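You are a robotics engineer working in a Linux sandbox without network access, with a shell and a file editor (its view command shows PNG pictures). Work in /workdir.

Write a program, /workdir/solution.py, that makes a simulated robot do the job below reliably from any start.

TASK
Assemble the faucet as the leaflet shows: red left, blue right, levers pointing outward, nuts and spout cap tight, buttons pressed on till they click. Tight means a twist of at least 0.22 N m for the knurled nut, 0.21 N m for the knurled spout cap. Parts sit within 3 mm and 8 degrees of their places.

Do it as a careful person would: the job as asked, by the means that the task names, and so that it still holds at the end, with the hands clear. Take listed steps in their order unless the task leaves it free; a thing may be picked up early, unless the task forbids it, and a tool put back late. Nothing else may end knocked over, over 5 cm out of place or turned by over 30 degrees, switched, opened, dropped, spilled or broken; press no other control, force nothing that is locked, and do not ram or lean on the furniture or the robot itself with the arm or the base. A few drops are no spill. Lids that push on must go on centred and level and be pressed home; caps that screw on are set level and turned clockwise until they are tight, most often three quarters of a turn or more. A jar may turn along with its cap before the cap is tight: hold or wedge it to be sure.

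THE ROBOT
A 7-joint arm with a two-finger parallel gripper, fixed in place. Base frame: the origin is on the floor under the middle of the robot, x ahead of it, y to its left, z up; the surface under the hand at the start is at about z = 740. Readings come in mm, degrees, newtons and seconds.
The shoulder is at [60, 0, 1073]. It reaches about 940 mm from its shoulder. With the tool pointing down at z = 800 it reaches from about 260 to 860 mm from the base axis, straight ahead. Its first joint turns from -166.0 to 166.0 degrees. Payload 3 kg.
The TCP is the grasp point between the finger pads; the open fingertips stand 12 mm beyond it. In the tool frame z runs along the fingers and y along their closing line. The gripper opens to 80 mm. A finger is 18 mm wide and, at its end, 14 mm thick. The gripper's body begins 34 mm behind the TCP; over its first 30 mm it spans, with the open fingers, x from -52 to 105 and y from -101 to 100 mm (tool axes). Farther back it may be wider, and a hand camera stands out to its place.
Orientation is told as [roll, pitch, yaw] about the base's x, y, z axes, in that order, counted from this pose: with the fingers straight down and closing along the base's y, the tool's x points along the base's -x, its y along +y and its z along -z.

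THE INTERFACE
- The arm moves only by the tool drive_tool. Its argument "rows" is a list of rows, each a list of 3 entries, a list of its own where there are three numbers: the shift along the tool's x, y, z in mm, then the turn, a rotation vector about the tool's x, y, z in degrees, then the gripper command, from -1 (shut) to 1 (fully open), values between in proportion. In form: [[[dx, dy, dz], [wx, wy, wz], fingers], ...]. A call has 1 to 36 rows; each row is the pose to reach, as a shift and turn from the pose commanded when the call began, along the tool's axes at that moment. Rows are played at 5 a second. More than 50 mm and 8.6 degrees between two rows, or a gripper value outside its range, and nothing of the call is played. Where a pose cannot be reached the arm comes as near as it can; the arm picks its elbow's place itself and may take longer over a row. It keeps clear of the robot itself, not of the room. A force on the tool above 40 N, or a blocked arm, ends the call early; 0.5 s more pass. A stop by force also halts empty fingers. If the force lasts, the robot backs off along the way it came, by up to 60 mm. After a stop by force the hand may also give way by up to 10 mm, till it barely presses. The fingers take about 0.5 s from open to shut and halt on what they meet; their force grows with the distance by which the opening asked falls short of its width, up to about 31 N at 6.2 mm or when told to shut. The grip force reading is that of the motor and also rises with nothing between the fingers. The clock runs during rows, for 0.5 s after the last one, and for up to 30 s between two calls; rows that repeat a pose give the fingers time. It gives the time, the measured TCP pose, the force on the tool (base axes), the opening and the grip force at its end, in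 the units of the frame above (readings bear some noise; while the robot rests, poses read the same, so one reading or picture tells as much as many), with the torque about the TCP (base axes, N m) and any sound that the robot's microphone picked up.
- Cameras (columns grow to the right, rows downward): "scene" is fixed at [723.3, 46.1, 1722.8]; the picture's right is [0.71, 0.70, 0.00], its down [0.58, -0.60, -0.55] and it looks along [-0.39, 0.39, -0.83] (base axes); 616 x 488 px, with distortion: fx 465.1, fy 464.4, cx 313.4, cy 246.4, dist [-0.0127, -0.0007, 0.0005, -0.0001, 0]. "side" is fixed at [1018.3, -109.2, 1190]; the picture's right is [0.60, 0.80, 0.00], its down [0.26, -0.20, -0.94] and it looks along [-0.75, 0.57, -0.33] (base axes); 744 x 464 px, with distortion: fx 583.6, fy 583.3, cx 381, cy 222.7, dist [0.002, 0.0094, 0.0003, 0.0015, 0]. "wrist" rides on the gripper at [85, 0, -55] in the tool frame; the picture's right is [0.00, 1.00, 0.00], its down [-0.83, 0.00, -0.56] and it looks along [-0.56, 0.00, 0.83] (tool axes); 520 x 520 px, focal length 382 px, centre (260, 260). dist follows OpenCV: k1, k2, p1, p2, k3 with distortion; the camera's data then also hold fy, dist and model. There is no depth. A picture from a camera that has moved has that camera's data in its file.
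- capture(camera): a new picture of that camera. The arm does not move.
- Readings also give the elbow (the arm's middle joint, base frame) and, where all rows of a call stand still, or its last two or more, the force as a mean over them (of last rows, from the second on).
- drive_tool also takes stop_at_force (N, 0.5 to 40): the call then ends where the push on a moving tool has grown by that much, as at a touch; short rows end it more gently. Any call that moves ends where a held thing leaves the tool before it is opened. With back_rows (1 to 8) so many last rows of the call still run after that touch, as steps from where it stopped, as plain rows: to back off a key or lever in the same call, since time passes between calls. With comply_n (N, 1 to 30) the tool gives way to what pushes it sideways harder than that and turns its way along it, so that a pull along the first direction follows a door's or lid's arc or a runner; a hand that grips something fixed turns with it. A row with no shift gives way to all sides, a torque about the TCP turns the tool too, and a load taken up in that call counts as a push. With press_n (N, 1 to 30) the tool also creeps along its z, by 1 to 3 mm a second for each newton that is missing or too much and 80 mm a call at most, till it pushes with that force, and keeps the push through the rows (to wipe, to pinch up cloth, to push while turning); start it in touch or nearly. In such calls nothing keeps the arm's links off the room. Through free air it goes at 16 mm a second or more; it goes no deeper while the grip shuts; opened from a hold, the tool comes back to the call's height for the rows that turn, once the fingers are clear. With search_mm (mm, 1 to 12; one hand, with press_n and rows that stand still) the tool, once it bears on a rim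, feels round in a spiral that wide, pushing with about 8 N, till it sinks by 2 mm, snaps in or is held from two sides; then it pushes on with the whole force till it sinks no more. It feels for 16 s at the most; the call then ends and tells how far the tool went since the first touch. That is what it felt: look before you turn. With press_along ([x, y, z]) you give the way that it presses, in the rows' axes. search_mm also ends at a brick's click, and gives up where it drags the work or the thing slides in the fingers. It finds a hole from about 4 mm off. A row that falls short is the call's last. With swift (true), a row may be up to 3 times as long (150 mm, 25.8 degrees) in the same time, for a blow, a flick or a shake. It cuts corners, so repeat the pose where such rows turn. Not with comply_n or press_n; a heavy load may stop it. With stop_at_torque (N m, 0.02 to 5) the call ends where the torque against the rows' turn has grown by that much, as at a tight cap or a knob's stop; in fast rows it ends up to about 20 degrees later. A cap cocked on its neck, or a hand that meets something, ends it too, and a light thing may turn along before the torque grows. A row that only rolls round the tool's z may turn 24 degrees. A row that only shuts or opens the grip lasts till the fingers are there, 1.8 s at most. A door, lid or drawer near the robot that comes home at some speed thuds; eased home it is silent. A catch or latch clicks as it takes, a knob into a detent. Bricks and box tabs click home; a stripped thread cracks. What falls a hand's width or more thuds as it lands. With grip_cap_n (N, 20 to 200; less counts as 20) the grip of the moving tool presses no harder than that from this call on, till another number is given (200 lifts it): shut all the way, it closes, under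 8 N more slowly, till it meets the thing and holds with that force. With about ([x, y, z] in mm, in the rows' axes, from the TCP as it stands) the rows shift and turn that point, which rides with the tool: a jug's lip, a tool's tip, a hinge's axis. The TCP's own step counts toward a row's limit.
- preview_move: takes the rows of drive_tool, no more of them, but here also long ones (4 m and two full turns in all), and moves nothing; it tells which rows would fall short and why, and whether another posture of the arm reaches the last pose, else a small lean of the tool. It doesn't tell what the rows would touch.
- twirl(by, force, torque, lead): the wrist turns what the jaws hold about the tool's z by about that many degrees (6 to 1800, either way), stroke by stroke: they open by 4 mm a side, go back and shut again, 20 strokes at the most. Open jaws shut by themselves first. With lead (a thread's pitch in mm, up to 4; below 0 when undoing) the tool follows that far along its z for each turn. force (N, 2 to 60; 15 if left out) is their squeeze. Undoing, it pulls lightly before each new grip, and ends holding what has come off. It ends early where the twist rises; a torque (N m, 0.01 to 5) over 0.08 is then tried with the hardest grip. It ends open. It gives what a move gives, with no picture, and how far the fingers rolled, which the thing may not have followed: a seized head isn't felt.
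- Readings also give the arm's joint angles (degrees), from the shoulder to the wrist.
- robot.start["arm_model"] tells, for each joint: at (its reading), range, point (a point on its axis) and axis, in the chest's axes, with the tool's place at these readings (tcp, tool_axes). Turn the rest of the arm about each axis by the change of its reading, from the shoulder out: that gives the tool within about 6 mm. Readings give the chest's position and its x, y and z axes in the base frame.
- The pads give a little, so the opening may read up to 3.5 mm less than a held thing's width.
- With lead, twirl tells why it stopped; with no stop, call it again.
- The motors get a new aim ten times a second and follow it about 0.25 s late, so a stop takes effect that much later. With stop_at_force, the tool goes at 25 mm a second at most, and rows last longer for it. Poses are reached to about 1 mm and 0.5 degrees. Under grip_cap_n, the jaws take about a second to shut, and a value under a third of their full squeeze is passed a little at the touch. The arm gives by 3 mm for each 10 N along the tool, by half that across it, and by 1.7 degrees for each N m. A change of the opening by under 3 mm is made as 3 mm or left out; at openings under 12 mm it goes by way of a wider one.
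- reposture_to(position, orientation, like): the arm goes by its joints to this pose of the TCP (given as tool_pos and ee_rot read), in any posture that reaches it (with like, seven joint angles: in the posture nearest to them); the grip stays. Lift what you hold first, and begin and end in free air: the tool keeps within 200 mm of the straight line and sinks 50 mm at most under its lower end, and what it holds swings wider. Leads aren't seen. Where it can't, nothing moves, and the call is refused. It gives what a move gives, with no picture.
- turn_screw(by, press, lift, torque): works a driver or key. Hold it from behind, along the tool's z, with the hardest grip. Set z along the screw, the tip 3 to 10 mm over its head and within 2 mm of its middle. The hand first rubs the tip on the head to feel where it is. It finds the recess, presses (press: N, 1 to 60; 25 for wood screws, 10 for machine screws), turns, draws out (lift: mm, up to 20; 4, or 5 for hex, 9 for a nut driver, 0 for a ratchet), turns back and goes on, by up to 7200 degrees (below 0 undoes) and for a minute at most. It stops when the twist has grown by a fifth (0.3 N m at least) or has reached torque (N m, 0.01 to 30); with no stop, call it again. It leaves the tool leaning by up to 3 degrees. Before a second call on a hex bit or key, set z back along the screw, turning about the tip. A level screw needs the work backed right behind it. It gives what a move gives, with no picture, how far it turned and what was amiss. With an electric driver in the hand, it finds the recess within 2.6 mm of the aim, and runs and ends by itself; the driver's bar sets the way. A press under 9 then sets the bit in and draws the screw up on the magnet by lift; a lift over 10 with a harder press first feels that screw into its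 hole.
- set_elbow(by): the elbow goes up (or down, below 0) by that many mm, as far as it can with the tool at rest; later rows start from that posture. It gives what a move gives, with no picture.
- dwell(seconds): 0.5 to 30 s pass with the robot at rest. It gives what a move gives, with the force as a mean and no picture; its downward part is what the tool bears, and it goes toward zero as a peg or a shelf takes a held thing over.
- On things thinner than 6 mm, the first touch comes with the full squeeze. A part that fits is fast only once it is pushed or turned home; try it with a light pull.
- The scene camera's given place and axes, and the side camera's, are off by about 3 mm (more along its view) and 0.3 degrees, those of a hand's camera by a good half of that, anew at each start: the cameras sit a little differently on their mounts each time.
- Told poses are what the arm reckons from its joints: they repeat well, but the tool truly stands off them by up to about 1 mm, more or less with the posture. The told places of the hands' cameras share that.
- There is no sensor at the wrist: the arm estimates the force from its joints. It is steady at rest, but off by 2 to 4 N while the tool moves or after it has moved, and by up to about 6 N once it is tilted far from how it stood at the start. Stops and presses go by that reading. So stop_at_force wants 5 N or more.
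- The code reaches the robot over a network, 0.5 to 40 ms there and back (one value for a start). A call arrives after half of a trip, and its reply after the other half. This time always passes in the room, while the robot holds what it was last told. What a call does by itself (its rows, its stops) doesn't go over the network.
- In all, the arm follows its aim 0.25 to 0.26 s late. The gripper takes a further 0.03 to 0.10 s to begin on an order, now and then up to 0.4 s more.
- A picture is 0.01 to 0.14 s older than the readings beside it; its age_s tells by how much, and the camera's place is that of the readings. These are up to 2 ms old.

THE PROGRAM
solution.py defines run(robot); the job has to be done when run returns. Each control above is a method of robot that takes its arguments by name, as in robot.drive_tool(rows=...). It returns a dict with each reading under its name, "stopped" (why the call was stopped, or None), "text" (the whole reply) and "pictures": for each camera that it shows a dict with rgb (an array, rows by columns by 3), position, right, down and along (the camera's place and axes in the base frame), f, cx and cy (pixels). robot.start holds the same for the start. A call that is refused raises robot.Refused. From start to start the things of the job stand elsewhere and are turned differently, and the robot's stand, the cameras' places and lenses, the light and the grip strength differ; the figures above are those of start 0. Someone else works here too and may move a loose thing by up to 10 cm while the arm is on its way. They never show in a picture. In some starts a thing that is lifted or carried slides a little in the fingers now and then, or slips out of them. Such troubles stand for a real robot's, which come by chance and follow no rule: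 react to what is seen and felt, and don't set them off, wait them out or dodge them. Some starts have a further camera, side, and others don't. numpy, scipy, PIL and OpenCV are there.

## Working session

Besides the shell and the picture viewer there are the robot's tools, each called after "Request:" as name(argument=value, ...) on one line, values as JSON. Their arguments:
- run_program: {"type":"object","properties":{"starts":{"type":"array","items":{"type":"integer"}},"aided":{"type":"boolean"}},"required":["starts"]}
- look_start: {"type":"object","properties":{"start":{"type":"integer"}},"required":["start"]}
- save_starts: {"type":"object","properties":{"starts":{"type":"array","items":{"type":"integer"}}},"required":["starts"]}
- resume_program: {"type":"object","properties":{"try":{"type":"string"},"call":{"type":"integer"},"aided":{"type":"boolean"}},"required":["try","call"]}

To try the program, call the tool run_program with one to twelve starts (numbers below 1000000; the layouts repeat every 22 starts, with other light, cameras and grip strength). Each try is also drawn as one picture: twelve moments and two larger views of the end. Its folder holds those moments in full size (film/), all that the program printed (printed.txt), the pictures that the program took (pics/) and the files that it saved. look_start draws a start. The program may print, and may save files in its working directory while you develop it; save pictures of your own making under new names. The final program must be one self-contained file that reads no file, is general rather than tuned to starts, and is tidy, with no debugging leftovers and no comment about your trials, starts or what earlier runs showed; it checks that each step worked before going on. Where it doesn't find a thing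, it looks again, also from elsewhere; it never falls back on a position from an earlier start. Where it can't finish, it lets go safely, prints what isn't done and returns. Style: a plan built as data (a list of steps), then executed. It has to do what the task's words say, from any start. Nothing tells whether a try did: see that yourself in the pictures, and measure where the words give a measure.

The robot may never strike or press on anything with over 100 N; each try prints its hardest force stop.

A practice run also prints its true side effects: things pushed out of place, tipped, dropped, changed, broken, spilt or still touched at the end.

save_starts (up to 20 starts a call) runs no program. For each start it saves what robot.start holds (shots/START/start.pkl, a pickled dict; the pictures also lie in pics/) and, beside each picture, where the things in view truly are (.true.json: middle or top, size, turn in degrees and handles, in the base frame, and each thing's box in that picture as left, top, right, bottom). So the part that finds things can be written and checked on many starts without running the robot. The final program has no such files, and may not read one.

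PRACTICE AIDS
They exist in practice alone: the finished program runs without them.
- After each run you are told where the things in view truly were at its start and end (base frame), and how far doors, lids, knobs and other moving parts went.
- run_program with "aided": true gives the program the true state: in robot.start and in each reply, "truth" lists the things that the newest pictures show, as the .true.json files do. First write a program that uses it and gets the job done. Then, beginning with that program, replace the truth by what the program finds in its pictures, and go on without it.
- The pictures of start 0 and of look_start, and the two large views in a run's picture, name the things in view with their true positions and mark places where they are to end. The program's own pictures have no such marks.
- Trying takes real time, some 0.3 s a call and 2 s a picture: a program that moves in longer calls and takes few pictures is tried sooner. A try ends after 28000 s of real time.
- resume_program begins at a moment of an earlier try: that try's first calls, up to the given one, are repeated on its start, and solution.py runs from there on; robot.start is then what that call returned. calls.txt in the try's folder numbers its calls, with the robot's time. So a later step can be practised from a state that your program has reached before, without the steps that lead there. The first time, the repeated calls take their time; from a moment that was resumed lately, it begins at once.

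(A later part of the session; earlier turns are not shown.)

```bash
cd /workdir; cat src/e_parts.py src/f_room.py src/g_move.py
```

```text
# ------------------------------------------------------------------------------- finding things

COUNTS = {"nut": 2, "ring": 3, "bell": 2, "red cartridge": 1, "blue cartridge": 1, "red button": 1,
          "blue button": 1, "spout": 1, "lever": 2, "cap": 1, "tray": 1, "rod": 1}

# A way for a thing to rest: its poses about the spot where its round core is sought, that core,
# the yaws to try, and the spread of its pose along and about its own axes.
Stance = namedtuple("Stance", "kind poses core yaws doubt")
LEVEL, UPRIGHT, LOOSE = (3, 3, 0.3, 0, 0, 0), (3, 3, 0.3, 0, 0, 6), (3, 3, 3, 4, 4, 4)


def cartridge_stances(colour):
    kind = f"{colour} cartridge"
    standing = Shape(SHAPES[kind].solids[:2], [circle(10, 30), circle(3, 80)])
    body = Shape([lathed([(9, 3), (12, 10), (9, 17)], colour)])
    lying = [frame((-15, 0, 10), pitch=90) @ frame(yaw=90)]
    return [Stance(kind, [frame(), frame(6 * UP)], standing, range(0, 180, 10), (3, 3, 1, 0.5, 0.5, 8)),
            Stance(kind, lying, body, range(0, 360, 6), (3, 0.3, 3, 0.5, 4, 0))]


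STANCES = [
    *[Stance(kind, [frame()], SHAPES[kind], [0], LEVEL)
      for kind in ("ring", "nut", "bell", "cap", "red button", "blue button")],
    Stance("lever", [frame()], Shape([LEVER_HUB], [circle(12.15, 18)]), range(0, 360, 4), UPRIGHT),
    *cartridge_stances("red"), *cartridge_stances("blue"),
    Stance("spout", [frame(top * UP, pitch=pitch) @ frame(-46 * UP) for top, pitch in ((50.5, 18.5), (52, 2))],
           Shape([lathed([(18.5, 49), (17.1, 51)])], [circle(16.8, 51), circle(8.2, 51)]), range(0, 360, 4), LOOSE),
    Stance("tray", [frame((25.5, -65, 0)), frame((-29.5, -65, 0))], Shape([lathed([(10.5, 18.4), (10.5, 18.5)])]),
           range(0, 360, 3), (3, 3, 0, 0, 0, 2)),
    Stance("rod", [frame((-78.4, 0, 2.5), pitch=86.5)], Shape([lathed([(5, 2), (8.5, 7), (5, 12)])]),
           range(0, 360, 3), (0.3, 3, 3, 4, 0.3, 0)),
]
CELL = 36.0
GLIMPSED, FAINT, LIKELY, CLEAR, CERTAIN = 0.2, 0.3, 0.4, 0.45, 0.62
USUAL, NOVEL = 0.1, 0.08
TOPPLING_TILTS = {"rod": [(0, 65)], "spout": [(-15, 12), (-15, 20), (7, 92), (0, 122)],
                  "ring": [(0, 25), (0, 50), (0, 72), (0, 88)], "lever": [(0, 25), (0, 44), (8, 90)]}
BASES = ("deck", "tray")


def views_of(point, views, most=4):
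    """The views that show the point, the steepest first."""
    showing = [view for view in views if view.shows(point + lattice([-10, 10], [-10, 10], [0])).sum() >= 3]
    return sorted(showing, key=lambda view: unit(point - view.eye)[2])[:most]


def busy_cells(middles, views):
    """Those of the cells where something stands out from the wood, each with its views."""
    cells = []
    for middle in middles:
        near = views_of(middle, views, 3)
        around = middle + level_shifts(CELL / 2, 9, (10, 45))
        if near and np.median([view.busy.at(view.project(around)).max() for view in near]) > 0.06:
            cells.append((middle, near))
    return cells


def core_peaks(stance, cells, taken):
    """The best spot for the stance's core in each cell, best first, away from what is known."""
    peaks, relief = [], Relief(taken, 3)
    for middle, views in cells:
        shifts = level_shifts(CELL / 2, 2.0)
        shifts = shifts[relief.depth(middle + shifts + stance.core.middle) < -3]
        if len(shifts):
            peaks.append(sweep(stance.core, [frame(middle)], views, shifts))
    kept = []
    for mark, pose in sorted(peaks, key=by_mark, reverse=True):
        if mark > 0.1 and all(np.linalg.norm(pose[:3, 3] - other[:3, 3]) > 15 for other in kept):
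            kept.append(pose)
    return kept


def settle_stance(stance, spot, views, others):
    """The mark and the thing, if its core is at about this spot."""
    shape = SHAPES[stance.kind]
    views = views_of(spot[:3, 3] + stance.core.middle, views)
    poses = [spot @ frame(yaw=yaw) @ pose for yaw in stance.yaws for pose in stance.poses]
    _, pose = sweep(shape, poses, views[:2] if len(poses) > 50 else views, level_shifts(4.5, 1.5))
    thing = Thing(stance.kind, fit(shape, pose, views, stance.doubt, others), stance.doubt)
    return marks_of(shape, thing.pose, views, others=others)[0], thing


def overlap(first, second):
    def pokes(one, other):
        middles = carry(inverse(other.pose) @ one.pose, [solid.middle for solid in one.shape.solids])
        return any((solid.distance(middles) < 0).any() for solid in other.shape.solids)

    return pokes(first, second) or pokes(second, first)


def search(kind, wanted, cells, views, known):
    """Up to so many things of a kind, each with its mark, that the views show in the cells besides the known ones."""
    taken = [thing for thing in known if "tray" not in (kind, thing.kind) or thing.kind in ("deck", "leaflet")]
    found = []
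    if kind == "rod":
        trays = search("tray", 1, cells, views, [thing for thing in known if thing.kind != "tray"])
        found = [(mark, Thing(kind, tray.pose @ frame(6 * UP), (2, 2, 0.5, 1.5, 1.5, 0))) for mark, tray in trays]

    def best(least):
        chosen = []
        for mark, thing in sorted(found, key=by_mark, reverse=True):
            if mark >= least and not any(overlap(thing, other) for other in [one for _, one in chosen] + taken):
                chosen.append((mark, thing))
        return chosen[:wanted]

    for stance in STANCES:
        if stance.kind == kind and len(best(CLEAR)) < wanted:
            for tries, spot in enumerate(core_peaks(stance, cells, taken)[:wanted + 7]):
                found.append(settle_stance(stance, spot, views, known))
                if len(best(CLEAR)) == wanted and (tries > wanted or len(stance.yaws) > 1):
                    break
    return best(FAINT)


def laid_down(kind, attitude):
    """The part so turned, with its middle over the origin and its lowest point on it."""
    shape = SHAPES[kind]
    return shifted(attitude, -np.append(carry(attitude, shape.middle)[:2], carry(attitude, shape.corners)[:, 2].min()))


def rests_of(kind):
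    """Ways to let go of the part on the table, each with its doubt afterwards.

    The usual ones come first; then ever more tilted ones, from which it topples."""
    usual = [([stance.poses[0]], stance.doubt) for stance in STANCES if stance.kind == kind]
    tilts = [] if len(usual) > 1 else TOPPLING_TILTS.get(kind, [(0, 25), (0, 44), (0, 92), (0, 98)])
    sides = (1, -1) if keyed(kind) else [1]
    return usual + [([laid_down(kind, frame(pitch=pitch, roll=side * roll)) for side in sides], None)
                    for pitch, roll in tilts]


def attitudes(kind):
    """Coarse poses for all the ways in which the part may lie."""
    if kind in ("lever", "spout"):
        return [frame(yaw=yaw, pitch=pitch, roll=roll) for yaw, pitch, roll in
                lattice(range(0, 360, 8), [0], range(0, 360, 30))]
    step = 10 if SHAPES[kind].radius > 40 else 15
    return [frame(yaw=yaw, pitch=pitch) for pitch in range(0, 181, step) for yaw in
            np.linspace(0, 360, max(round(360 / step * np.sin(np.radians(pitch))), 1), endpoint=False)]


def novelty(view, known, size):
    """How full of strong edges that belong to nothing known a patch of that size round each pixel is."""
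    strength = view.strong_edges()
    for thing in known:
        cv2.polylines(strength, [view.pixels(carry(thing.pose, line)) for line in thing.shape.lines], False, 0, 7)
        for solid in thing.shape.solids:
            hull = cv2.convexHull(view.pixels(carry(thing.pose, solid.corners)))
            cv2.polylines(strength, [hull], True, 0, 7)
            if thing.kind not in BASES or solid in FITTINGS + TAILS:
                cv2.fillConvexPoly(strength, hull, 0)
    return cv2.blur(strength, (round(size / view.pixel_size(view.on_plane(view.centre, TABLE_Z))),) * 2)


def novel_places(size, middles, views, known):
    """Round each middle, the spots just over the table, tray or deck where something new shows; the newest first."""
    bases = [thing for thing in known if thing.kind in BASES]
    ground, maps, places = Relief(bases, 0), {view: novelty(view, known, size) for view in views}, []
    for middle in middles:
        spots, near = middle + lattice(*[span(1.5 * CELL, 3)] * 2, range(4, 135, 5)), views_of(middle, views, 3)
        spots = spots[(abs(ground.depth(spots) + 24) < 22) | (spots[:, 2] < TABLE_Z + 30)]
        if len(near) > 1:
            hidden = np.array([hidden_by(bases, view.eye, spots) | ~view.shows(spots) for view in near])
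            values = np.array([sample(maps[view], view.project(spots)) for view in near])
            values = np.where(hidden.sum(0) > len(near) - 2, 0, (values + hidden).min(0))
            if values.max() > NOVEL:
                clear = list(compress(near, ~hidden[:, values.argmax()]))
                places.append((values.max(), spots[values > 0.55 * values.max()], clear))
    return sorted(places, key=by_mark, reverse=True)


def symmetries(kind):
    """The turns that leave a part looking the same."""
    step = 360 if kind in ("lever", "spout") else 180 if "cartridge" in kind else 10
    return np.array([frame(yaw=yaw) for yaw in range(0, 360, step)])


def keyed(kind):
    return len(symmetries(kind)) < 3


def angle_between(kind, first, second):
    turns = (inverse(first) @ second @ symmetries(kind))[:, :3, :3]
    return np.degrees(Rotation.from_matrix(turns).magnitude().min())


def levelled(part, views, others):
    """A part with a flat foot and top that may as well lie level as lean a little is taken to lie level."""
    if abs(tilt_of(part.pose) - 90) > 80 and part.kind != "spout":
        doubt = (3, 3, 1.5, 0, 0, 6 * keyed(part.kind))
        level = frame(part.pose[:3, 3], bearing(part.pose[:3, 0]), roll=180 * (part.pose[2, 2] < 0))
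        level = fit(part.shape, level, views, doubt, others)
        marks = [marks_of(part.shape, pose, views, others=others)[0] for pose in (level, part.pose)]
        if marks[0] > marks[1] - 0.06:
            return Thing(part.kind, level, doubt)
    return part


def rolled(kind, pose, views, others):
    """A lying cartridge may have rolled either way until one of its keys met the ground."""
    if "cartridge" not in kind or tilt_of(pose) < 30:
        return pose
    poses = [pose @ frame(yaw=spin) for spin in span(90, 5)]
    return sweep(SHAPES[kind], [one for one in poses if abs(one[2, 0]) < 0.82], views, NO_SHIFT, others, rough=0)[1]


def favour(part, views):
    """What counts for a way to lie besides its edges: being upright; for a lever, level with its handle on white."""
    if part.kind != "lever":
        return USUAL / 2 * (tilt_of(part.pose) < 25)
    handle = carry(part.pose, LEVER_HANDLE.corners)
    found = sum(view.colours["pale"].at(view.project(handle)).sum(0) for view in views) + np.array([0, 1])
    return 0.6 * (found[0] / found[1] - 0.8) + USUAL / 2 * (abs(part.pose[2, 2]) > 0.9999)


def with_twin(part):
    """The part, and the same turned over if it then looks much alike."""
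    over = part.pose @ frame(2 * part.shape.middle[2] * UP, roll=180)
    return [part] + [Thing(part.kind, over, part.doubt)] * (part.kind in ("lever", "ring"))


def room_for(part, known):
    """No part lies in the table, and only a ring has its middle in one of the deck's fittings."""
    middles = np.array([carry(inverse(thing.pose), part.middle) for thing in known if thing.kind == "deck"])
    inside = any(solid.distance(middles).min() < 0 for solid in FITTINGS)
    return part.low[2] > TABLE_Z - 7 and (part.kind == "ring" or not inside)


def search_tumbled(kind, last_place, middles, views, known):
    """Marks and poses for a part that lies anyhow, near its last place or where something new shows."""
    shape, found = SHAPES[kind], []
    places = novel_places(1.6 * min(shape.hub.radius, 30), middles, views, known)[:6]
    places.append((0, last_place + lattice(span(18, 3), span(18, 3), span(24, 4)), views_of(last_place, views, 3)))
    for _, spots, near in places:
        if any(mark > CERTAIN for mark, _ in found):
            break
        poses = [shifted(pose, spots.mean(0) - carry(pose, shape.hub.middle)) for pose in attitudes(kind)]
        guesses = [sweep(shape, [pose], near, spots - spots.mean(0), rough=2) for pose in poses]
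        tried = []
        for _, pose in sorted(guesses, key=by_mark, reverse=True):
            if len(tried) < 8 and all(angle_between(kind, pose, other) > 25 for other in tried):
                tried.append(pose)
        for pose in tried:
            pose = rolled(kind, climb(shape, pose, near, known), near, known)
            pose = fit(shape, pose, near, LOOSE, known, frame(carry(pose, shape.middle)))
            thing = levelled(Thing(kind, pose, LOOSE), near, known)
            met = [other for other in known if other.kind not in BASES and overlap(thing, other)]
            strayed = np.linalg.norm(thing.middle - last_place) > 45
            if room_for(thing, known) and not any(other.kind in (kind, "leaflet") or other.seated and strayed
                                                  for other in met):
                others = [other for other in known if other.seated or other not in met]
                found.append((marks_of(shape, thing.pose, near, others=others)[0] - 0.05 * len(met), thing))
    return sorted(found, key=by_mark, reverse=True)
# ---------------------------------------------------------------------------------------- room

class Thing:
    """doubt is how loosely its pose is known, along and about its own axes: None once it is lost."""

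    def __init__(self, kind, pose, doubt=None):
        self.kind, self.shape, self.doubt = kind, SHAPES[kind], doubt
        self.seated, self.wound, self.tried_grips = False, 0.0, []
        self.put(pose)

    def put(self, pose):
        self.pose, self.middle = pose, carry(pose, self.shape.middle)
        corners = carry(pose, self.shape.corners)
        self.low, self.high = corners.min(0), corners.max(0)
        self.patches = {}

    def patch(self, margin):
        """Its heights on a millimetre grid, widened by the margin, and the grid's first corner."""
        corner = np.floor(self.low[:2]).astype(int) - margin - 1
        if margin not in self.patches and margin:
            disk = cv2.getStructuringElement(cv2.MORPH_ELLIPSE, (2 * margin + 1,) * 2)
            self.patches[margin] = cv2.dilate(np.pad(self.patch(0)[0], margin), disk)
        elif margin not in self.patches:
            heights = np.zeros(np.ceil(self.high[:2]).astype(int) + 2 - corner, np.float32)
            for solid in self.shape.solids:
                cells = carry(self.pose, solid.corners)[:, :2] - corner
                i, j = lattice(*map(np.arange, cells.min(0).astype(int), cells.max(0) + 1)).astype(int).T
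                heights[i, j] = np.maximum(heights[i, j], solid.tops(self.pose, corner + np.column_stack([i, j])))
            self.patches[0] = heights
        return self.patches[margin], corner


class Relief:
    """How high the things stand, seen from above and widened by a margin."""

    def __init__(self, things, margin, floor=TABLE_Z):
        patches = [thing.patch(margin) for thing in things] or [(np.zeros((1, 1)), np.zeros(2, int))]
        self.floor, self.corner = floor, np.min([corner for _, corner in patches], 0) - 1
        self.size = np.max([corner + patch.shape for patch, corner in patches], 0) + 1 - self.corner
        self.heights = np.zeros(self.size, np.float32)
        for patch, corner in patches:
            i, j = corner - self.corner
            window = self.heights[i:i + patch.shape[0], j:j + patch.shape[1]]
            np.maximum(window, patch, out=window)

    def depth(self, points):
        """How far each point lies under it."""
        i, j = (np.clip(points[..., k] - self.corner[k] + 0.5, 0, self.size[k] - 1).astype(np.int32) for k in (0, 1))
        return np.maximum(self.heights[i, j], self.floor) - points[..., 2]


@lru_cache(maxsize=12)
def relief_of(placed_things, margin, floor):
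    return Relief([thing for thing, _ in placed_things], margin, floor)


def deck_guesses(view):
    """Poses of the deck, best first, that put one of its brass fittings on a brass patch."""
    middles, areas = view.blobs("brass", 5)
    spots = view.on_plane(middles[np.argsort(-areas)], TABLE_Z + DECK_HEIGHT + 13) - 13 * UP
    guesses = []
    for spot in spots[abs(np.hypot(*spots[:, :2].T) - 600) < 300][:12]:
        poses = [frame(spot, bearing(spot) - 90 + angle) for angle in span(60, 3)]
        shifts = lattice(span(112, 4), span(16, 4), [0])
        guesses.append(max((sweep(DECK_FROM_AFAR, [pose], [view], shifts @ pose[:3, :3].T) for pose in poses),
                           key=by_mark))
    return sorted(guesses, key=by_mark, reverse=True)


def find_leaflet(deck, views):
    shifts = lattice(span(250, 5), span(140, 5), [0]) @ deck[:3, :3].T
    _, pose = sweep(LEAFLET, yawed(deck @ frame((0, 220, -DECK_HEIGHT)), span(24, 2)), views, shifts)
    pose = fit(LEAFLET, pose, views, [5, 5, 0, 0, 0, 2])
    return marks_of(LEAFLET, pose, views)[0], pose
# ---------------------------------------------------------------------------- moving and looking

TALLEST_LOOSE = TABLE_Z + 90
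MOST_STRAIN = 2.8


class Mover:
    """Takes the hand, and what it holds, from place to place without touching what is known."""

    def __init__(self, robot):
        self.arm = Arm(robot)
        self.deck = self.leaflet = self.work_area = None
        self.loose = []
        self.held = self.grip = self.lost = None

    def things(self, but=None):
        return [thing for thing in (self.deck, self.leaflet, *self.loose) if thing not in (None, but, self.held)]

    def relief(self, margin, but=None, floor=TABLE_Z):
        things = self.things(but) + [self.lost] * bool(self.lost)
        return relief_of(tuple((thing, thing.pose.tobytes()) for thing in things), margin, floor)

    def rise(self, poses, opening, margin, but=None, floor=TABLE_Z, load=(), tucked=False):
        """How far each pose has to rise for the arm to pass over the things, widened by the margin.

        Tucked fingers may be under the rim of the deck."""
        relief, fingers = self.relief(margin, but, floor), riding(poses, finger_skin(round(opening)))
        depths = [relief.depth(fingers), relief.depth(riding(poses, BODY_SKIN)) + 2,
                  self.relief(22, but).depth(self.arm.link_points(poses)) + 5,
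                  relief.depth(riding(poses, np.reshape(load, (-1, 3))))]
        if tucked:
            x, y, z = np.moveaxis(carry(inverse(self.deck.pose), fingers), -1, 0)
            depths[0][(abs(x) < 130) & (abs(y) > 22) & (abs(y - 6.5) < 53.5 + margin) & (z < -20)] = -1
        return np.concatenate(depths, 1).max(1)

    def walled(self, poses):
        """Whether the hand or the wrist stands out beyond the table's ends or its back, where walls may be."""
        if self.deck is None:
            return np.zeros(len(poses), bool)
        points = np.concatenate([riding(poses, BODY_SKIN[::7]), self.arm.link_points(poses)], 1)
        x, y, _ = np.moveaxis(carry(inverse(self.deck.pose), points), -1, 0)
        return ((abs(x) > TABLE_HALF_LENGTH + 45) | (y > TABLE_BACK + 15)).any(1)

    def routes(self, goal):
        """Ways to the goal, the easiest first, that turn as the last joint allows."""
        start, shoulder = self.arm.pose, self.arm.shoulder
        first, last = tool_angles(start), tool_angles(goal)
        swing = wrap(bearing(goal[:3, 3] - shoulder) - bearing(start[:3, 3] - shoulder))
        unwinding = self.arm.reading["joint angles"][6] - posture_for(shoulder, goal[None]).twist[0]
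        last[0] = wrap(last[0], first[0] + swing + unwinding)
        count = int(max(np.linalg.norm(goal[:3, 3] - start[:3, 3]) / 32, np.abs(last - first).max() / 6)) + 2
        routes = []
        for ease in (0.0, 0.4, 0.8):
            route = []
            for share in np.linspace(0, 1, count):
                origin = start[:3, 3] + share * (goal[:3, 3] - start[:3, 3])
                angles = first + share * (last - first)
                pull = ease * np.sin(np.pi * share)
                outward = (origin - shoulder) * [1, 1, 0]
                route.append(tool_frame(origin + pull * (540 * unit(outward) - outward),
                                        angles[0], *(1 - pull) * angles[1:]))
            routes.append(self.raised(np.array(route)))
        return sorted(routes, key=lambda poses: max(self.arm.strain(poses).max(), 0.5) + self.walled(poses).sum())

    def raised(self, route):
        """The route, as high as it has to be, with one rise and one fall."""
        load = carry(inverse(self.grip.grasp), self.held.shape.corners[::3]) if self.held else ()
        needed = route[:, 2, 3] + np.maximum(self.rise(route, self.arm.opening, 22, None, TALLEST_LOOSE, load) + 12, 0)
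        route[:, 2, 3] = np.minimum(np.maximum.accumulate(needed), np.maximum.accumulate(needed[::-1])[::-1])
        route[:, 2, 3] = maximum_filter1d(route[:, 2, 3], 5)
        return route

    def way_to(self, goal, then=()):
        """Waypoints to the goal, if the arm can follow them and then the further poses."""
        for route in self.routes(goal)[:2]:
            way = [route[0], *route, route[-1], goal]
            if self.arm.can_follow(way + list(then)):
                return way
        return None

    def go(self, way, step=45.0):
        stop = self.arm.follow(way, step=min(step, 36) if self.held else step)
        if stop:
            raise Trouble(f"the arm was stopped on its way: {stop}")

    def first_way(self, goals, then=lambda index: ()):
        """Which goal is the first that the arm can reach, if need be from a fresh posture, and the way there."""
        for fresh in (False, True):
            if fresh and len(goals):
                self.refresh_posture(goals[0])
            for index, goal in enumerate(goals):
                way = self.way_to(goal, then(index))
                if way:
                    return index, way
        return None, []

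    def go_to_one_of(self, goals, then=lambda index: ()):
        index, way = self.first_way(goals, then)
        self.go(way)
        return index

    def rise_to(self, height):
        self.arm.follow([shifted(self.arm.pose, max(height - self.arm.pose[2, 3], 0) * UP)], step=35)

    def refresh_posture(self, goal):
        """Goes by the joints to an easy pose, high up and facing the goal."""
        azimuth = float(np.clip(bearing(goal[:3, 3] - self.arm.shoulder), -100, 100))
        self.rise_to(1120)
        origin = self.arm.shoulder + 460 * towards(azimuth) + 50 * UP
        self.arm.reposture(tool_frame(origin, azimuth), like=[azimuth, -10, 0, 110, 0, 80, -45])

    def viewpoints(self, target, distance, slants=(0, 12, 24, 36), liked=0.0, yaws=span(179, 15), but=None):
        """The easiest poses from which the wrist camera has the target in the middle of its picture."""
        choices = lattice(yaws, slants, (0, 50, 120))
        poses = np.array([tool_frame((0, 0, 0), yaw, CAMERA_SLANT - slant) for yaw, slant, _ in choices])
        cameras = poses @ self.arm.mount
        eyes = target - (distance + choices[:, 2:]) * cameras[:, :3, 2]
        poses[:, :3, 3] = eyes - cameras[:, :3, 3]
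        strain = self.arm.strain(poses)
        twist = posture_for(self.arm.shoulder, poses).twist - self.arm.reading["joint angles"][6]
        cost = 3 * strain + abs(choices[:, 1] - liked) / 15 + abs(twist) / 120 + choices[:, 2] / 15
        free = np.flatnonzero((strain < 0.8) & (self.rise(poses, 80.0, 14) < -12) & ~self.walled(poses))
        found = []
        for index in free[np.argsort(cost[free])]:
            around = target + lattice([-14, 14], [-14, 14], [0]) + 35 * unit(eyes[index] - target)
            found.append((hidden_by(self.things(but), eyes[index], around).sum(), poses[index]))
            if sum(not hidden for hidden, _ in found) == 6:
                break
        return [pose for _, pose in sorted(found, key=by_mark)[:6]]

    def look(self, target, distance, **wishes):
        """A list of one view of the target, or of none where the hand cannot get a sight of it."""
        if self.go_to_one_of(self.viewpoints(target, distance, **wishes)) is None:
            return []
        if self.arm.opening < 78:
            self.arm.open(80)
        return [self.arm.photograph()]
```

```bash
cd /workdir; cat src/h_survey.py src/i_grasp.py
```

```text
class Surveyor(Mover):
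    """Finds the deck, what stands round it, and the parts."""

    def find_deck(self):
        """From the fixed camera if it can; else it swings the arm and looks again, with the hand's too."""
        arm = self.arm
        views = [View(arm.robot.start["pictures"]["scene"])]
        heading = bearing(arm.pose[:3, 3])
        for swing in (-40, 40, -80, 80, 0):
            for view in views:
                for mark, guess in deck_guesses(view)[:2]:
                    if mark > 0.4 and self.confirm_deck(guess):
                        return
            azimuth = np.clip(heading + swing, -110, 110)
            self.go_to_one_of([tool_frame(480 * towards(azimuth) + 1150 * UP, azimuth)])
            views = [arm.photograph(), arm.fixed_view()]
        raise Trouble("the deck was not found")

    def confirm_deck(self, guess):
        views = self.look(guess[:3, 3], 400)
        mark, pose = sweep(DECK, yawed(guess, span(4, 1)), views, level_shifts(30, 1.5))
        if mark >= 0.3:
            self.deck = Thing("deck", fit(DECK, pose, views, [3, 3, 0, 0, 0, 1]))
        return mark >= 0.3

    def find_leaflet(self):
        for attempt in range(3):
            views = [self.arm.fixed_view()]
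            mark, pose = find_leaflet(self.deck.pose, views)
            if mark < 0.35:
                views = self.look(carry(self.deck.pose, [100 * (attempt - 1), 220, 0]), 480, liked=20)
                mark, pose = find_leaflet(self.deck.pose, views)
            if mark >= 0.35:
                self.leaflet = Thing("leaflet", pose)
                return

    def calibrate(self):
        """Looks at the deck from all round, near and far, to place both it and the wrist camera."""
        deck, views = self.deck.pose, []
        for turn, x, distance, slant in ((-90, -102, 180, 34), (-90, 0, 300, 0), (0, 102, 180, 34), (0, -102, 190, 5),
                                         (90, -102, 180, 34), (90, 102, 190, 5), (180, 102, 180, 34),
                                         (180, 0, 300, 10)):
            views += self.look(carry(deck, [x, -10, 13]), distance, slants=(slant, 20), liked=slant,
                               yaws=bearing(deck[:3, 3]) + turn + span(30, 10), but=self.deck)
        deck, self.arm.mount = fit_deck_and_mount(deck, self.arm.mount, views)
        self.deck.put(frame(deck[:3, 3], bearing(deck[:3, 0])))
        if marks_of(DECK, self.deck.pose, views)[0] < 0.5:
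            raise Trouble("the pictures of the deck do not agree")

    def missing(self):
        counts = {kind: count - sum(thing.kind == kind for thing in self.loose) for kind, count in COUNTS.items()}
        return {kind: count for kind, count in counts.items() if count > 0}

    def on_table(self, spots):
        x, y, _ = carry(inverse(self.deck.pose), spots).T
        return spots[(abs(x) < TABLE_HALF_LENGTH - 20) & (y > TABLE_FRONT - 20) & (y < TABLE_BACK - 60)]

    def table_cells(self, views, middles):
        covers = [carry(self.deck.pose, DECK_TOP)]
        covers += [carry(self.leaflet.pose, LEAFLET.corners)] if self.leaflet else []
        return busy_cells(middles, [view.without(covers) for view in views])

    def overviews(self):
        """Views of the whole table and the spots to search in them; then with more views from other places."""
        views = []
        for front, back, first in ((-150, 130, 450), (-90, 80, 360)):
            row = np.arange(-first, first + 1, 180)
            for x, y in [(x, front) for x in row] + [(x, back) for x in row[::-1]]:
                views += self.look(carry(self.deck.pose, [x, y, -DECK_HEIGHT]), 400, slants=(0, 12, 24, 36, 48))
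            yield views, self.on_table(self.deck.pose[:3, 3] - DECK_HEIGHT * UP + level_shifts(800, CELL))

    def survey(self):
        """Searches the table for the things that are not accounted for."""
        for views, middles in self.overviews():
            cells = self.table_cells(views, middles)
            for kind, count in self.missing().items():
                self.loose += [thing for _, thing in search(kind, count, cells, views, self.things())]
            if not self.missing():
                return

    def take_stock(self):
        self.find_deck()
        self.find_leaflet()
        self.calibrate()
        self.survey()
        middles = np.array([thing.middle[:2] for thing in self.things()], np.float32)
        self.work_area = cv2.convexHull(middles)

    def search_rounds(self, spot):
        """Views and the spots to search in them: round one place, under the deck, then everywhere."""
        target, views = spot + self.relief(0).depth(spot) * UP, []
        for turn, slant in ((0, 0), (-80, 28), (80, 28)):
            views += self.look(target, 290, slants=(0, 14, 28, 42), liked=slant,
                               yaws=bearing(spot) + turn + span(60, 15))
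        yield views, self.on_table(spot + level_shifts(150, CELL))
        for y, facing in zip(DECK_Y, (90, -90)):
            yaws, views = bearing(self.deck.pose[:3, 0]) + facing + span(20, 10), []
            for x, turn in ((-25, -42), (0, 0), (25, 42)):
                views += self.look(carry(self.deck.pose, [x, y, -62]), 260, slants=(36, 44, 52), liked=52,
                                   yaws=yaws + np.sign(y) * turn, but=self.deck)
            yield views, carry(self.deck.pose, lattice(span(110, CELL), [y - 20, y + 20], [-DECK_HEIGHT]))
        yield from self.overviews()

    def sightings(self, part, views, middles):
        """Places that may hold the part, the likeliest first, each as the ways in which it may lie."""
        kind, known, coarse = part.kind, self.things(), np.array([3 * CELL, 3 * CELL, 1])
        cells, blocks = self.table_cells(views, middles), np.unique((middles / coarse).round(), axis=0) * coarse
        found = [(mark + USUAL, thing) for mark, thing in search(kind, 2, cells, views, known)]
        found += search_tumbled(kind, self.lost.middle, blocks, views, known)
        places = []
        for thing in [thing for mark, thing in sorted(found, key=by_mark, reverse=True) if mark >= FAINT]:
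            same = [ways for ways in places if overlap(thing, ways[0])]
            if not same:
                places.append(with_twin(thing))
            elif all(angle_between(kind, thing.pose, other.pose) > 15 for other in same[0]):
                same[0] += with_twin(thing)
        return places[:3]

    def likeliest(self, ways):
        """The one of these ways for a part to lie that close views bear out, or None."""
        self.loose.append(ways[0])
        try:
            views = self.close_views(ways[0], len(ways) > 1)
        finally:
            self.loose.remove(ways[0])
        marks = [self.recognise(thing, views) + favour(thing, views) for thing in ways]
        return ways[np.argmax(marks)] if max(marks) >= LIKELY else None

    def hunt(self, part):
        """Finds a part that is not where it was. Meanwhile the hand keeps clear of where it may have come down."""
        self.loose.remove(part)
        sunk = self.relief(0).depth(carry(part.pose, part.shape.corners)).max()
        self.lost = Thing(part.kind, shifted(part.pose, min(sunk, 20) * UP))
        try:
            for views, middles in self.search_rounds(part.middle * [1, 1, 0] + TABLE_Z * UP):
                for thing in filter(None, map(self.likeliest, self.sightings(part, views, middles))):
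                    part.put(thing.pose)
                    part.doubt = thing.doubt
                    return
        finally:
            self.loose.append(part)
            self.lost = None
        raise Impasse(f"the {part.kind} was not found")

    def close_views(self, part, doubtful=False):
        """One view from close by; more from other sides where the part's height or attitude is in doubt.

        Which way up a lever lies shows only across its handle."""
        low = self.relief(8, part).depth(part.middle) > 30
        views = self.look(part.middle, 170, slants=range(0, 50 if low else 40, 12), liked=18 + 24 * low, but=part)
        sides = [tool_angles(self.arm.pose)[0] + np.outer([1, -1], range(45 if low else 60, 150, 15)).ravel()]
        if doubtful and part.kind == "lever":
            sides = [bearing(part.pose[:3, 0]) + across + span(30, 15) for across in (90, -90)]
        for yaws in sides if views and (doubtful or part.doubt[2] > 1) else ():
            views += self.look(part.middle, 170, slants=(24, 36, 48), liked=36, yaws=yaws, but=part)
        return views

    def recognise(self, part, views):
        """How well the views show the part at about its place, or 0. If they do, its pose is bettered."""
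        others = self.things(part)
        angles = span(9, 3) if any(part.doubt[3:]) else [0]
        poses = [turned(part.pose, angle * UP, part.middle) for angle in angles]
        _, pose = sweep(part.shape, poses, views, level_shifts(6, 0.75), others)
        pose = fit(part.shape, pose, views, part.doubt, others, reaches=(6, 4, 3, 2))
        pose = fit(part.shape, rolled(part.kind, pose, views, others), views, part.doubt, others, reaches=(2, 1.5, 1.5))
        mark = marks_of(part.shape, pose, views, others=others)[0]
        if mark < FAINT:
            return 0.0
        part.put(pose)
        return mark
# ------------------------------------------------------------------------------------- grasping

# A way to take a part: the TCP and the ends of the lines that the pads touch, as (x, z) in the part's
# frame; the hand's yaws there and its rolls about the first line; the width between the pads; a cost;
# and the angles by which the closing pads may swing the part round on the table.
Pinch = namedtuple("Pinch", "at lines yaws rolls width cost swings", defaults=[0.0, (0,)])
MAKESHIFT, ROUGH = 3.0, 8.0


def upright_pinch(z, low, high, width, yaws=(0,), cost=0.0):
    return Pinch((0, z), [((0, low), (0, high))], yaws, [0], width, cost)


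CARTRIDGE_PINCHES = [upright_pinch(67, 52, 72, 8, (0, 90)), upright_pinch(50, 31, 52, 12.5, range(0, 180, 15), 1.0)]
PINCHES = {
    "ring": [upright_pinch(4.5, 0.5, 7.6, 54)],
    "nut": [upright_pinch(20, 1, 19, 41)],
    "bell": [upright_pinch(26, 1, 24, 48.5)],
    "lever": [upright_pinch(15, 1, 16.7, 27, (0, 180)),
              upright_pinch(15, 1, 16.7, 27, [yaw + more for yaw in (0, 180) for more in span(66, 6) if more], 0.3),
              Pinch((22.5, 14), [((0, 2), (0, 16)), ((53, 8), (53, 14))],
                    [yaw + more for yaw in (90, 270) for more in span(15, 5)], [0], 72, MAKESHIFT),
              Pinch((45, 13), [((38, 11), (53, 11))], (0, 180), [0], 10.5, MAKESHIFT, span(45, 15)),
              Pinch((33, 13), [((28, 11), (41, 11))], (0, 180), [0], 9.5, MAKESHIFT, span(45, 15))],
    "spout": [Pinch((31, 31), [((24, 25.3), (38, 30))], (0, 180), (0, -12, 12, -24, 24), 20.5),
              Pinch((47, 35), [((39, 30.6), (55, 39.7))], (0, 180), np.outer([1, -1], range(60, 121, 6)).ravel(), 20,
                    MAKESHIFT)],
    "cap": [upright_pinch(13, 1, 13, 30)],
    "rod": [upright_pinch(83, 74, 83, 14)],
    "red cartridge": CARTRIDGE_PINCHES, "blue cartridge": CARTRIDGE_PINCHES,
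    "red button": [upright_pinch(6, 1, 9.7, 19)], "blue button": [upright_pinch(6, 1, 9.7, 19)],
}
SLACK, FINGER_GAP = 12.0, 1.2

# Ways to leave with a part: a rise, then a pull along the hand's heading together with a change of its lean.
EXITS = [(0, 0, 0), *[(0, pull, 0) for pull in (15, -15, 30, -30)], *lattice([24], (12, -12), (10, -10))]

# Where a part is to be put: a cost, its poses there, how far it may fall into them, and its doubt afterwards.
Aim = namedtuple("Aim", "cost goals drop doubt", defaults=[None])

# The hand's pose at the part and in the part's frame; the width between the pads, how much less they may
# read, and how far they open; the way out; and the aim that it serves.
Grip = namedtuple("Grip", "cost tool grasp width play opening exit aim", defaults=[EXITS[0], None])


def pinch_grips(kind, pose, pinch, raises):
    """Ways to take a part at this pose over a floor at 0, in groups that hold it alike."""
    at = np.array([pinch.at[0], 0, pinch.at[1]])
    ends = np.insert(np.array(pinch.lines, float), 1, 0, axis=2)
    lines, lengths = np.linspace(ends[:, 0], ends[:, 1], 20), np.linalg.norm(ends[:, 1] - ends[:, 0], axis=1)
    for yaw, pitch, roll, swing in lattice(pinch.yaws, range(-180, 180, 5), pinch.rolls, pinch.swings):
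        grasp = turned(tool_frame(at, yaw, pitch), roll * unit(ends[0, 1] - ends[0, 0]), ends[0, 0])
        poses = turned(pose, swing * UP, carry(pose, at)) @ symmetries(kind)
        ups = (poses @ grasp)[:, 2, :3]
        usable = (ups[:, 2] < -0.38) & (abs(ups[:, 1]) < min(abs(ups[:, 1]).min() + 0.06, 0.45))
        while usable.any():
            alike = usable & (np.linalg.norm(ups - ups[usable.argmax()], axis=1) < 0.06)
            usable &= ~alike
            tool, opening = poses[alike][0] @ grasp, min(pinch.width + SLACK + abs(swing) / 2, 80)
            lift = max(FINGER_GAP - carry(tool, finger_skin(opening))[:, 2].min(), 0)
            for aside, higher in lattice((0, -3.5, 3.5, -6.5, 6.5), raises):
                shift = (lift + higher) * UP + aside * unit(np.cross(tool[:3, 1], UP))
                moved = grasp @ frame((shift - (shift @ tool[:3, 1]) * tool[:3, 1]) @ tool[:3, :3])
                x, _, z = np.moveaxis(carry(inverse(moved), lines), -1, 0)
                touch = (np.mean((abs(x) < 8.5) & (z > -7) & (z < 11.7), 0) * lengths).min()
                if touch >= 3.4:
                    cost = (tilt_of(tool @ FINGERS_DOWN) / 70 + 2 * abs(tool[2, 1]) + abs(swing) / 40
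                            + (aside / 5) ** 2 + higher / 8 + 2 / touch)
                    yield Grip(pinch.cost + cost, poses[alike] @ moved, moved, pinch.width, 4, opening)


def rough_grips(kind, pose):
    """Ways to take it anyhow, which serve to get it out of a tight spot."""
    points = carry(pose, SHAPES[kind].filling)
    reach = 7 if SHAPES[kind].radius < 35 else 35
    for yaw, lean, ahead in lattice(range(0, 360, 15), (-20, 0, 20, 40), span(reach, 7)):
        tool = tool_frame(points.mean(0) + ahead * towards(yaw), yaw, lean)
        tool = shifted(tool, max(FINGER_GAP - carry(tool, finger_skin(0))[:, 2].min(), 0) * UP)
        x, y, z = carry(inverse(tool), points).T
        bands = [y[(abs(x) < 8 + more) & (abs(z - 2.5) < 9 + more)] for more in (0, 4)]
        if len(bands[0]) > 20 and np.ptp(bands[1]) < 66:
            touched, width = map(np.ptp, bands)
            tool = tool @ frame((0, (bands[1].min() + bands[1].max()) / 2, 0))
            yield Grip(ROUGH + (width - touched) / 2 + abs(ahead) / 10 + abs(lean) / 70, tool[None],
                       inverse(pose) @ tool, width + 1, width - 1.5, width + SLACK)


@lru_cache(maxsize=6)
def grips_at(kind, height, pitch, roll, makeshift):
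    pose = frame(height * UP, 0, pitch, roll)
    groups = [group for pinch in PINCHES[kind] if makeshift or pinch.cost < MAKESHIFT
              for group in pinch_grips(kind, pose, pinch, (0, 4, 7.5) if makeshift else [0])]
    groups += rough_grips(kind, pose) if makeshift else []
    return [group._replace(tool=inverse(pose) @ group.tool) for group in groups]


def grips_on(part, makeshift):
    """Ways to take the part as it lies, in groups that hold it alike."""
    x, y, z, height = part.pose[2]
    lie = height - max(part.low[2], TABLE_Z), -np.degrees(np.arcsin(np.clip(x, -1, 1))), bearing((z, y))
    return [group._replace(tool=part.pose @ group.tool) for group in grips_at(part.kind, *np.round(lie, 2), makeshift)]


def fouls(shape, grasp, width):
    """Whether more than the pads would touch the part."""
    points = carry(grasp, np.vstack([finger_skin(width + 3.5, 2.5) * [1.25, 1, 1], BODY_SKIN + 1.5 * UP]))
    points = points[np.linalg.norm(points - shape.middle, axis=1) < shape.radius + 1]
    return any((solid.distance(points) < 0.4).any() for solid in shape.solids)


def backed(tool, length):
    """The pose so much higher up that the pads stay in their planes."""
    return shifted(tool, length * unit(UP - tool[2, 1] * tool[:3, 1]))


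def way_out(tool, rise, pull, lean):
    """The poses of an exit; from the last one the way up is free."""
    raised, heading = shifted(tool, rise * UP), unit(np.cross(tool[:3, 1], UP))
    return np.array([shifted(turned(raised, share * lean * tool[:3, 1], raised[:3, 3]), share * pull * heading)
                     for share in (0, 0.5, 1)])


def grasp_in(view, shape, grasp):
    """The grasp that the view shows, if that clearly differs from the one expected."""
    tool, down = view.tool, backed(view.tool, -1)[:3, 3] - view.tool[:3, 3]
    taken, pivot = tool @ inverse(grasp), tool.copy()
    pivot[:3, :3] = np.column_stack([np.cross(tool[:3, 1], down), tool[:3, 1], down])
    best = marks_of(shape, fit(shape, taken, [view], (0.03, 0.3, 0.05, 0.1, 0.2, 0.1), pivot=pivot), [view])[0]
    swings = [([angle for angle in span(24, 3) if abs(angle) > 3], 0.2)] * (shape is not SHAPES["rod"])
    for angles, better in [([0], 0.1), *swings]:
        swung = [turned(taken, angle * tool[:3, 1], tool[:3, 3]) for angle in angles]
        pose = sweep(shape, swung, [view], np.outer(np.arange(-2, 14, 0.5), down))[1]
        pose = fit(shape, pose, [view], (0.03, 0.3, 0.5, 0.1, 0.2 if len(angles) == 1 else 1, 0.1), pivot=pivot)
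        mark = marks_of(shape, pose, [view])[0]
        if mark > max(best + better, 0.4):
            best, grasp = mark, inverse(pose) @ tool
    return grasp


def rod_tip_in(view, grasp):
    """The grasp of the rod, swung to where the view shows its shaft to end."""
    tool, end = view.tool, Shape([lathed([(2.5, 0), (2.5, 7)])])
    if abs(grasp[2, 2]) < 0.9:
        return grasp
    angles, aside = span(9, 0.25), np.outer(span(1, 0.25), tool[:3, 1])
    poses = [turned(tool @ inverse(grasp), angle * tool[:3, 1], tool[:3, 3]) for angle in angles]
    marks = np.array([marks_of(end, pose, [view], aside) - marks_of(end, pose @ frame(-9 * UP), [view], aside)
                      for pose in poses]).max(1)
    clear = marks.max() > max(CLEAR, marks[angles == 0][0] + 0.05)
    return inverse(poses[marks.argmax()]) @ tool if clear else grasp
```

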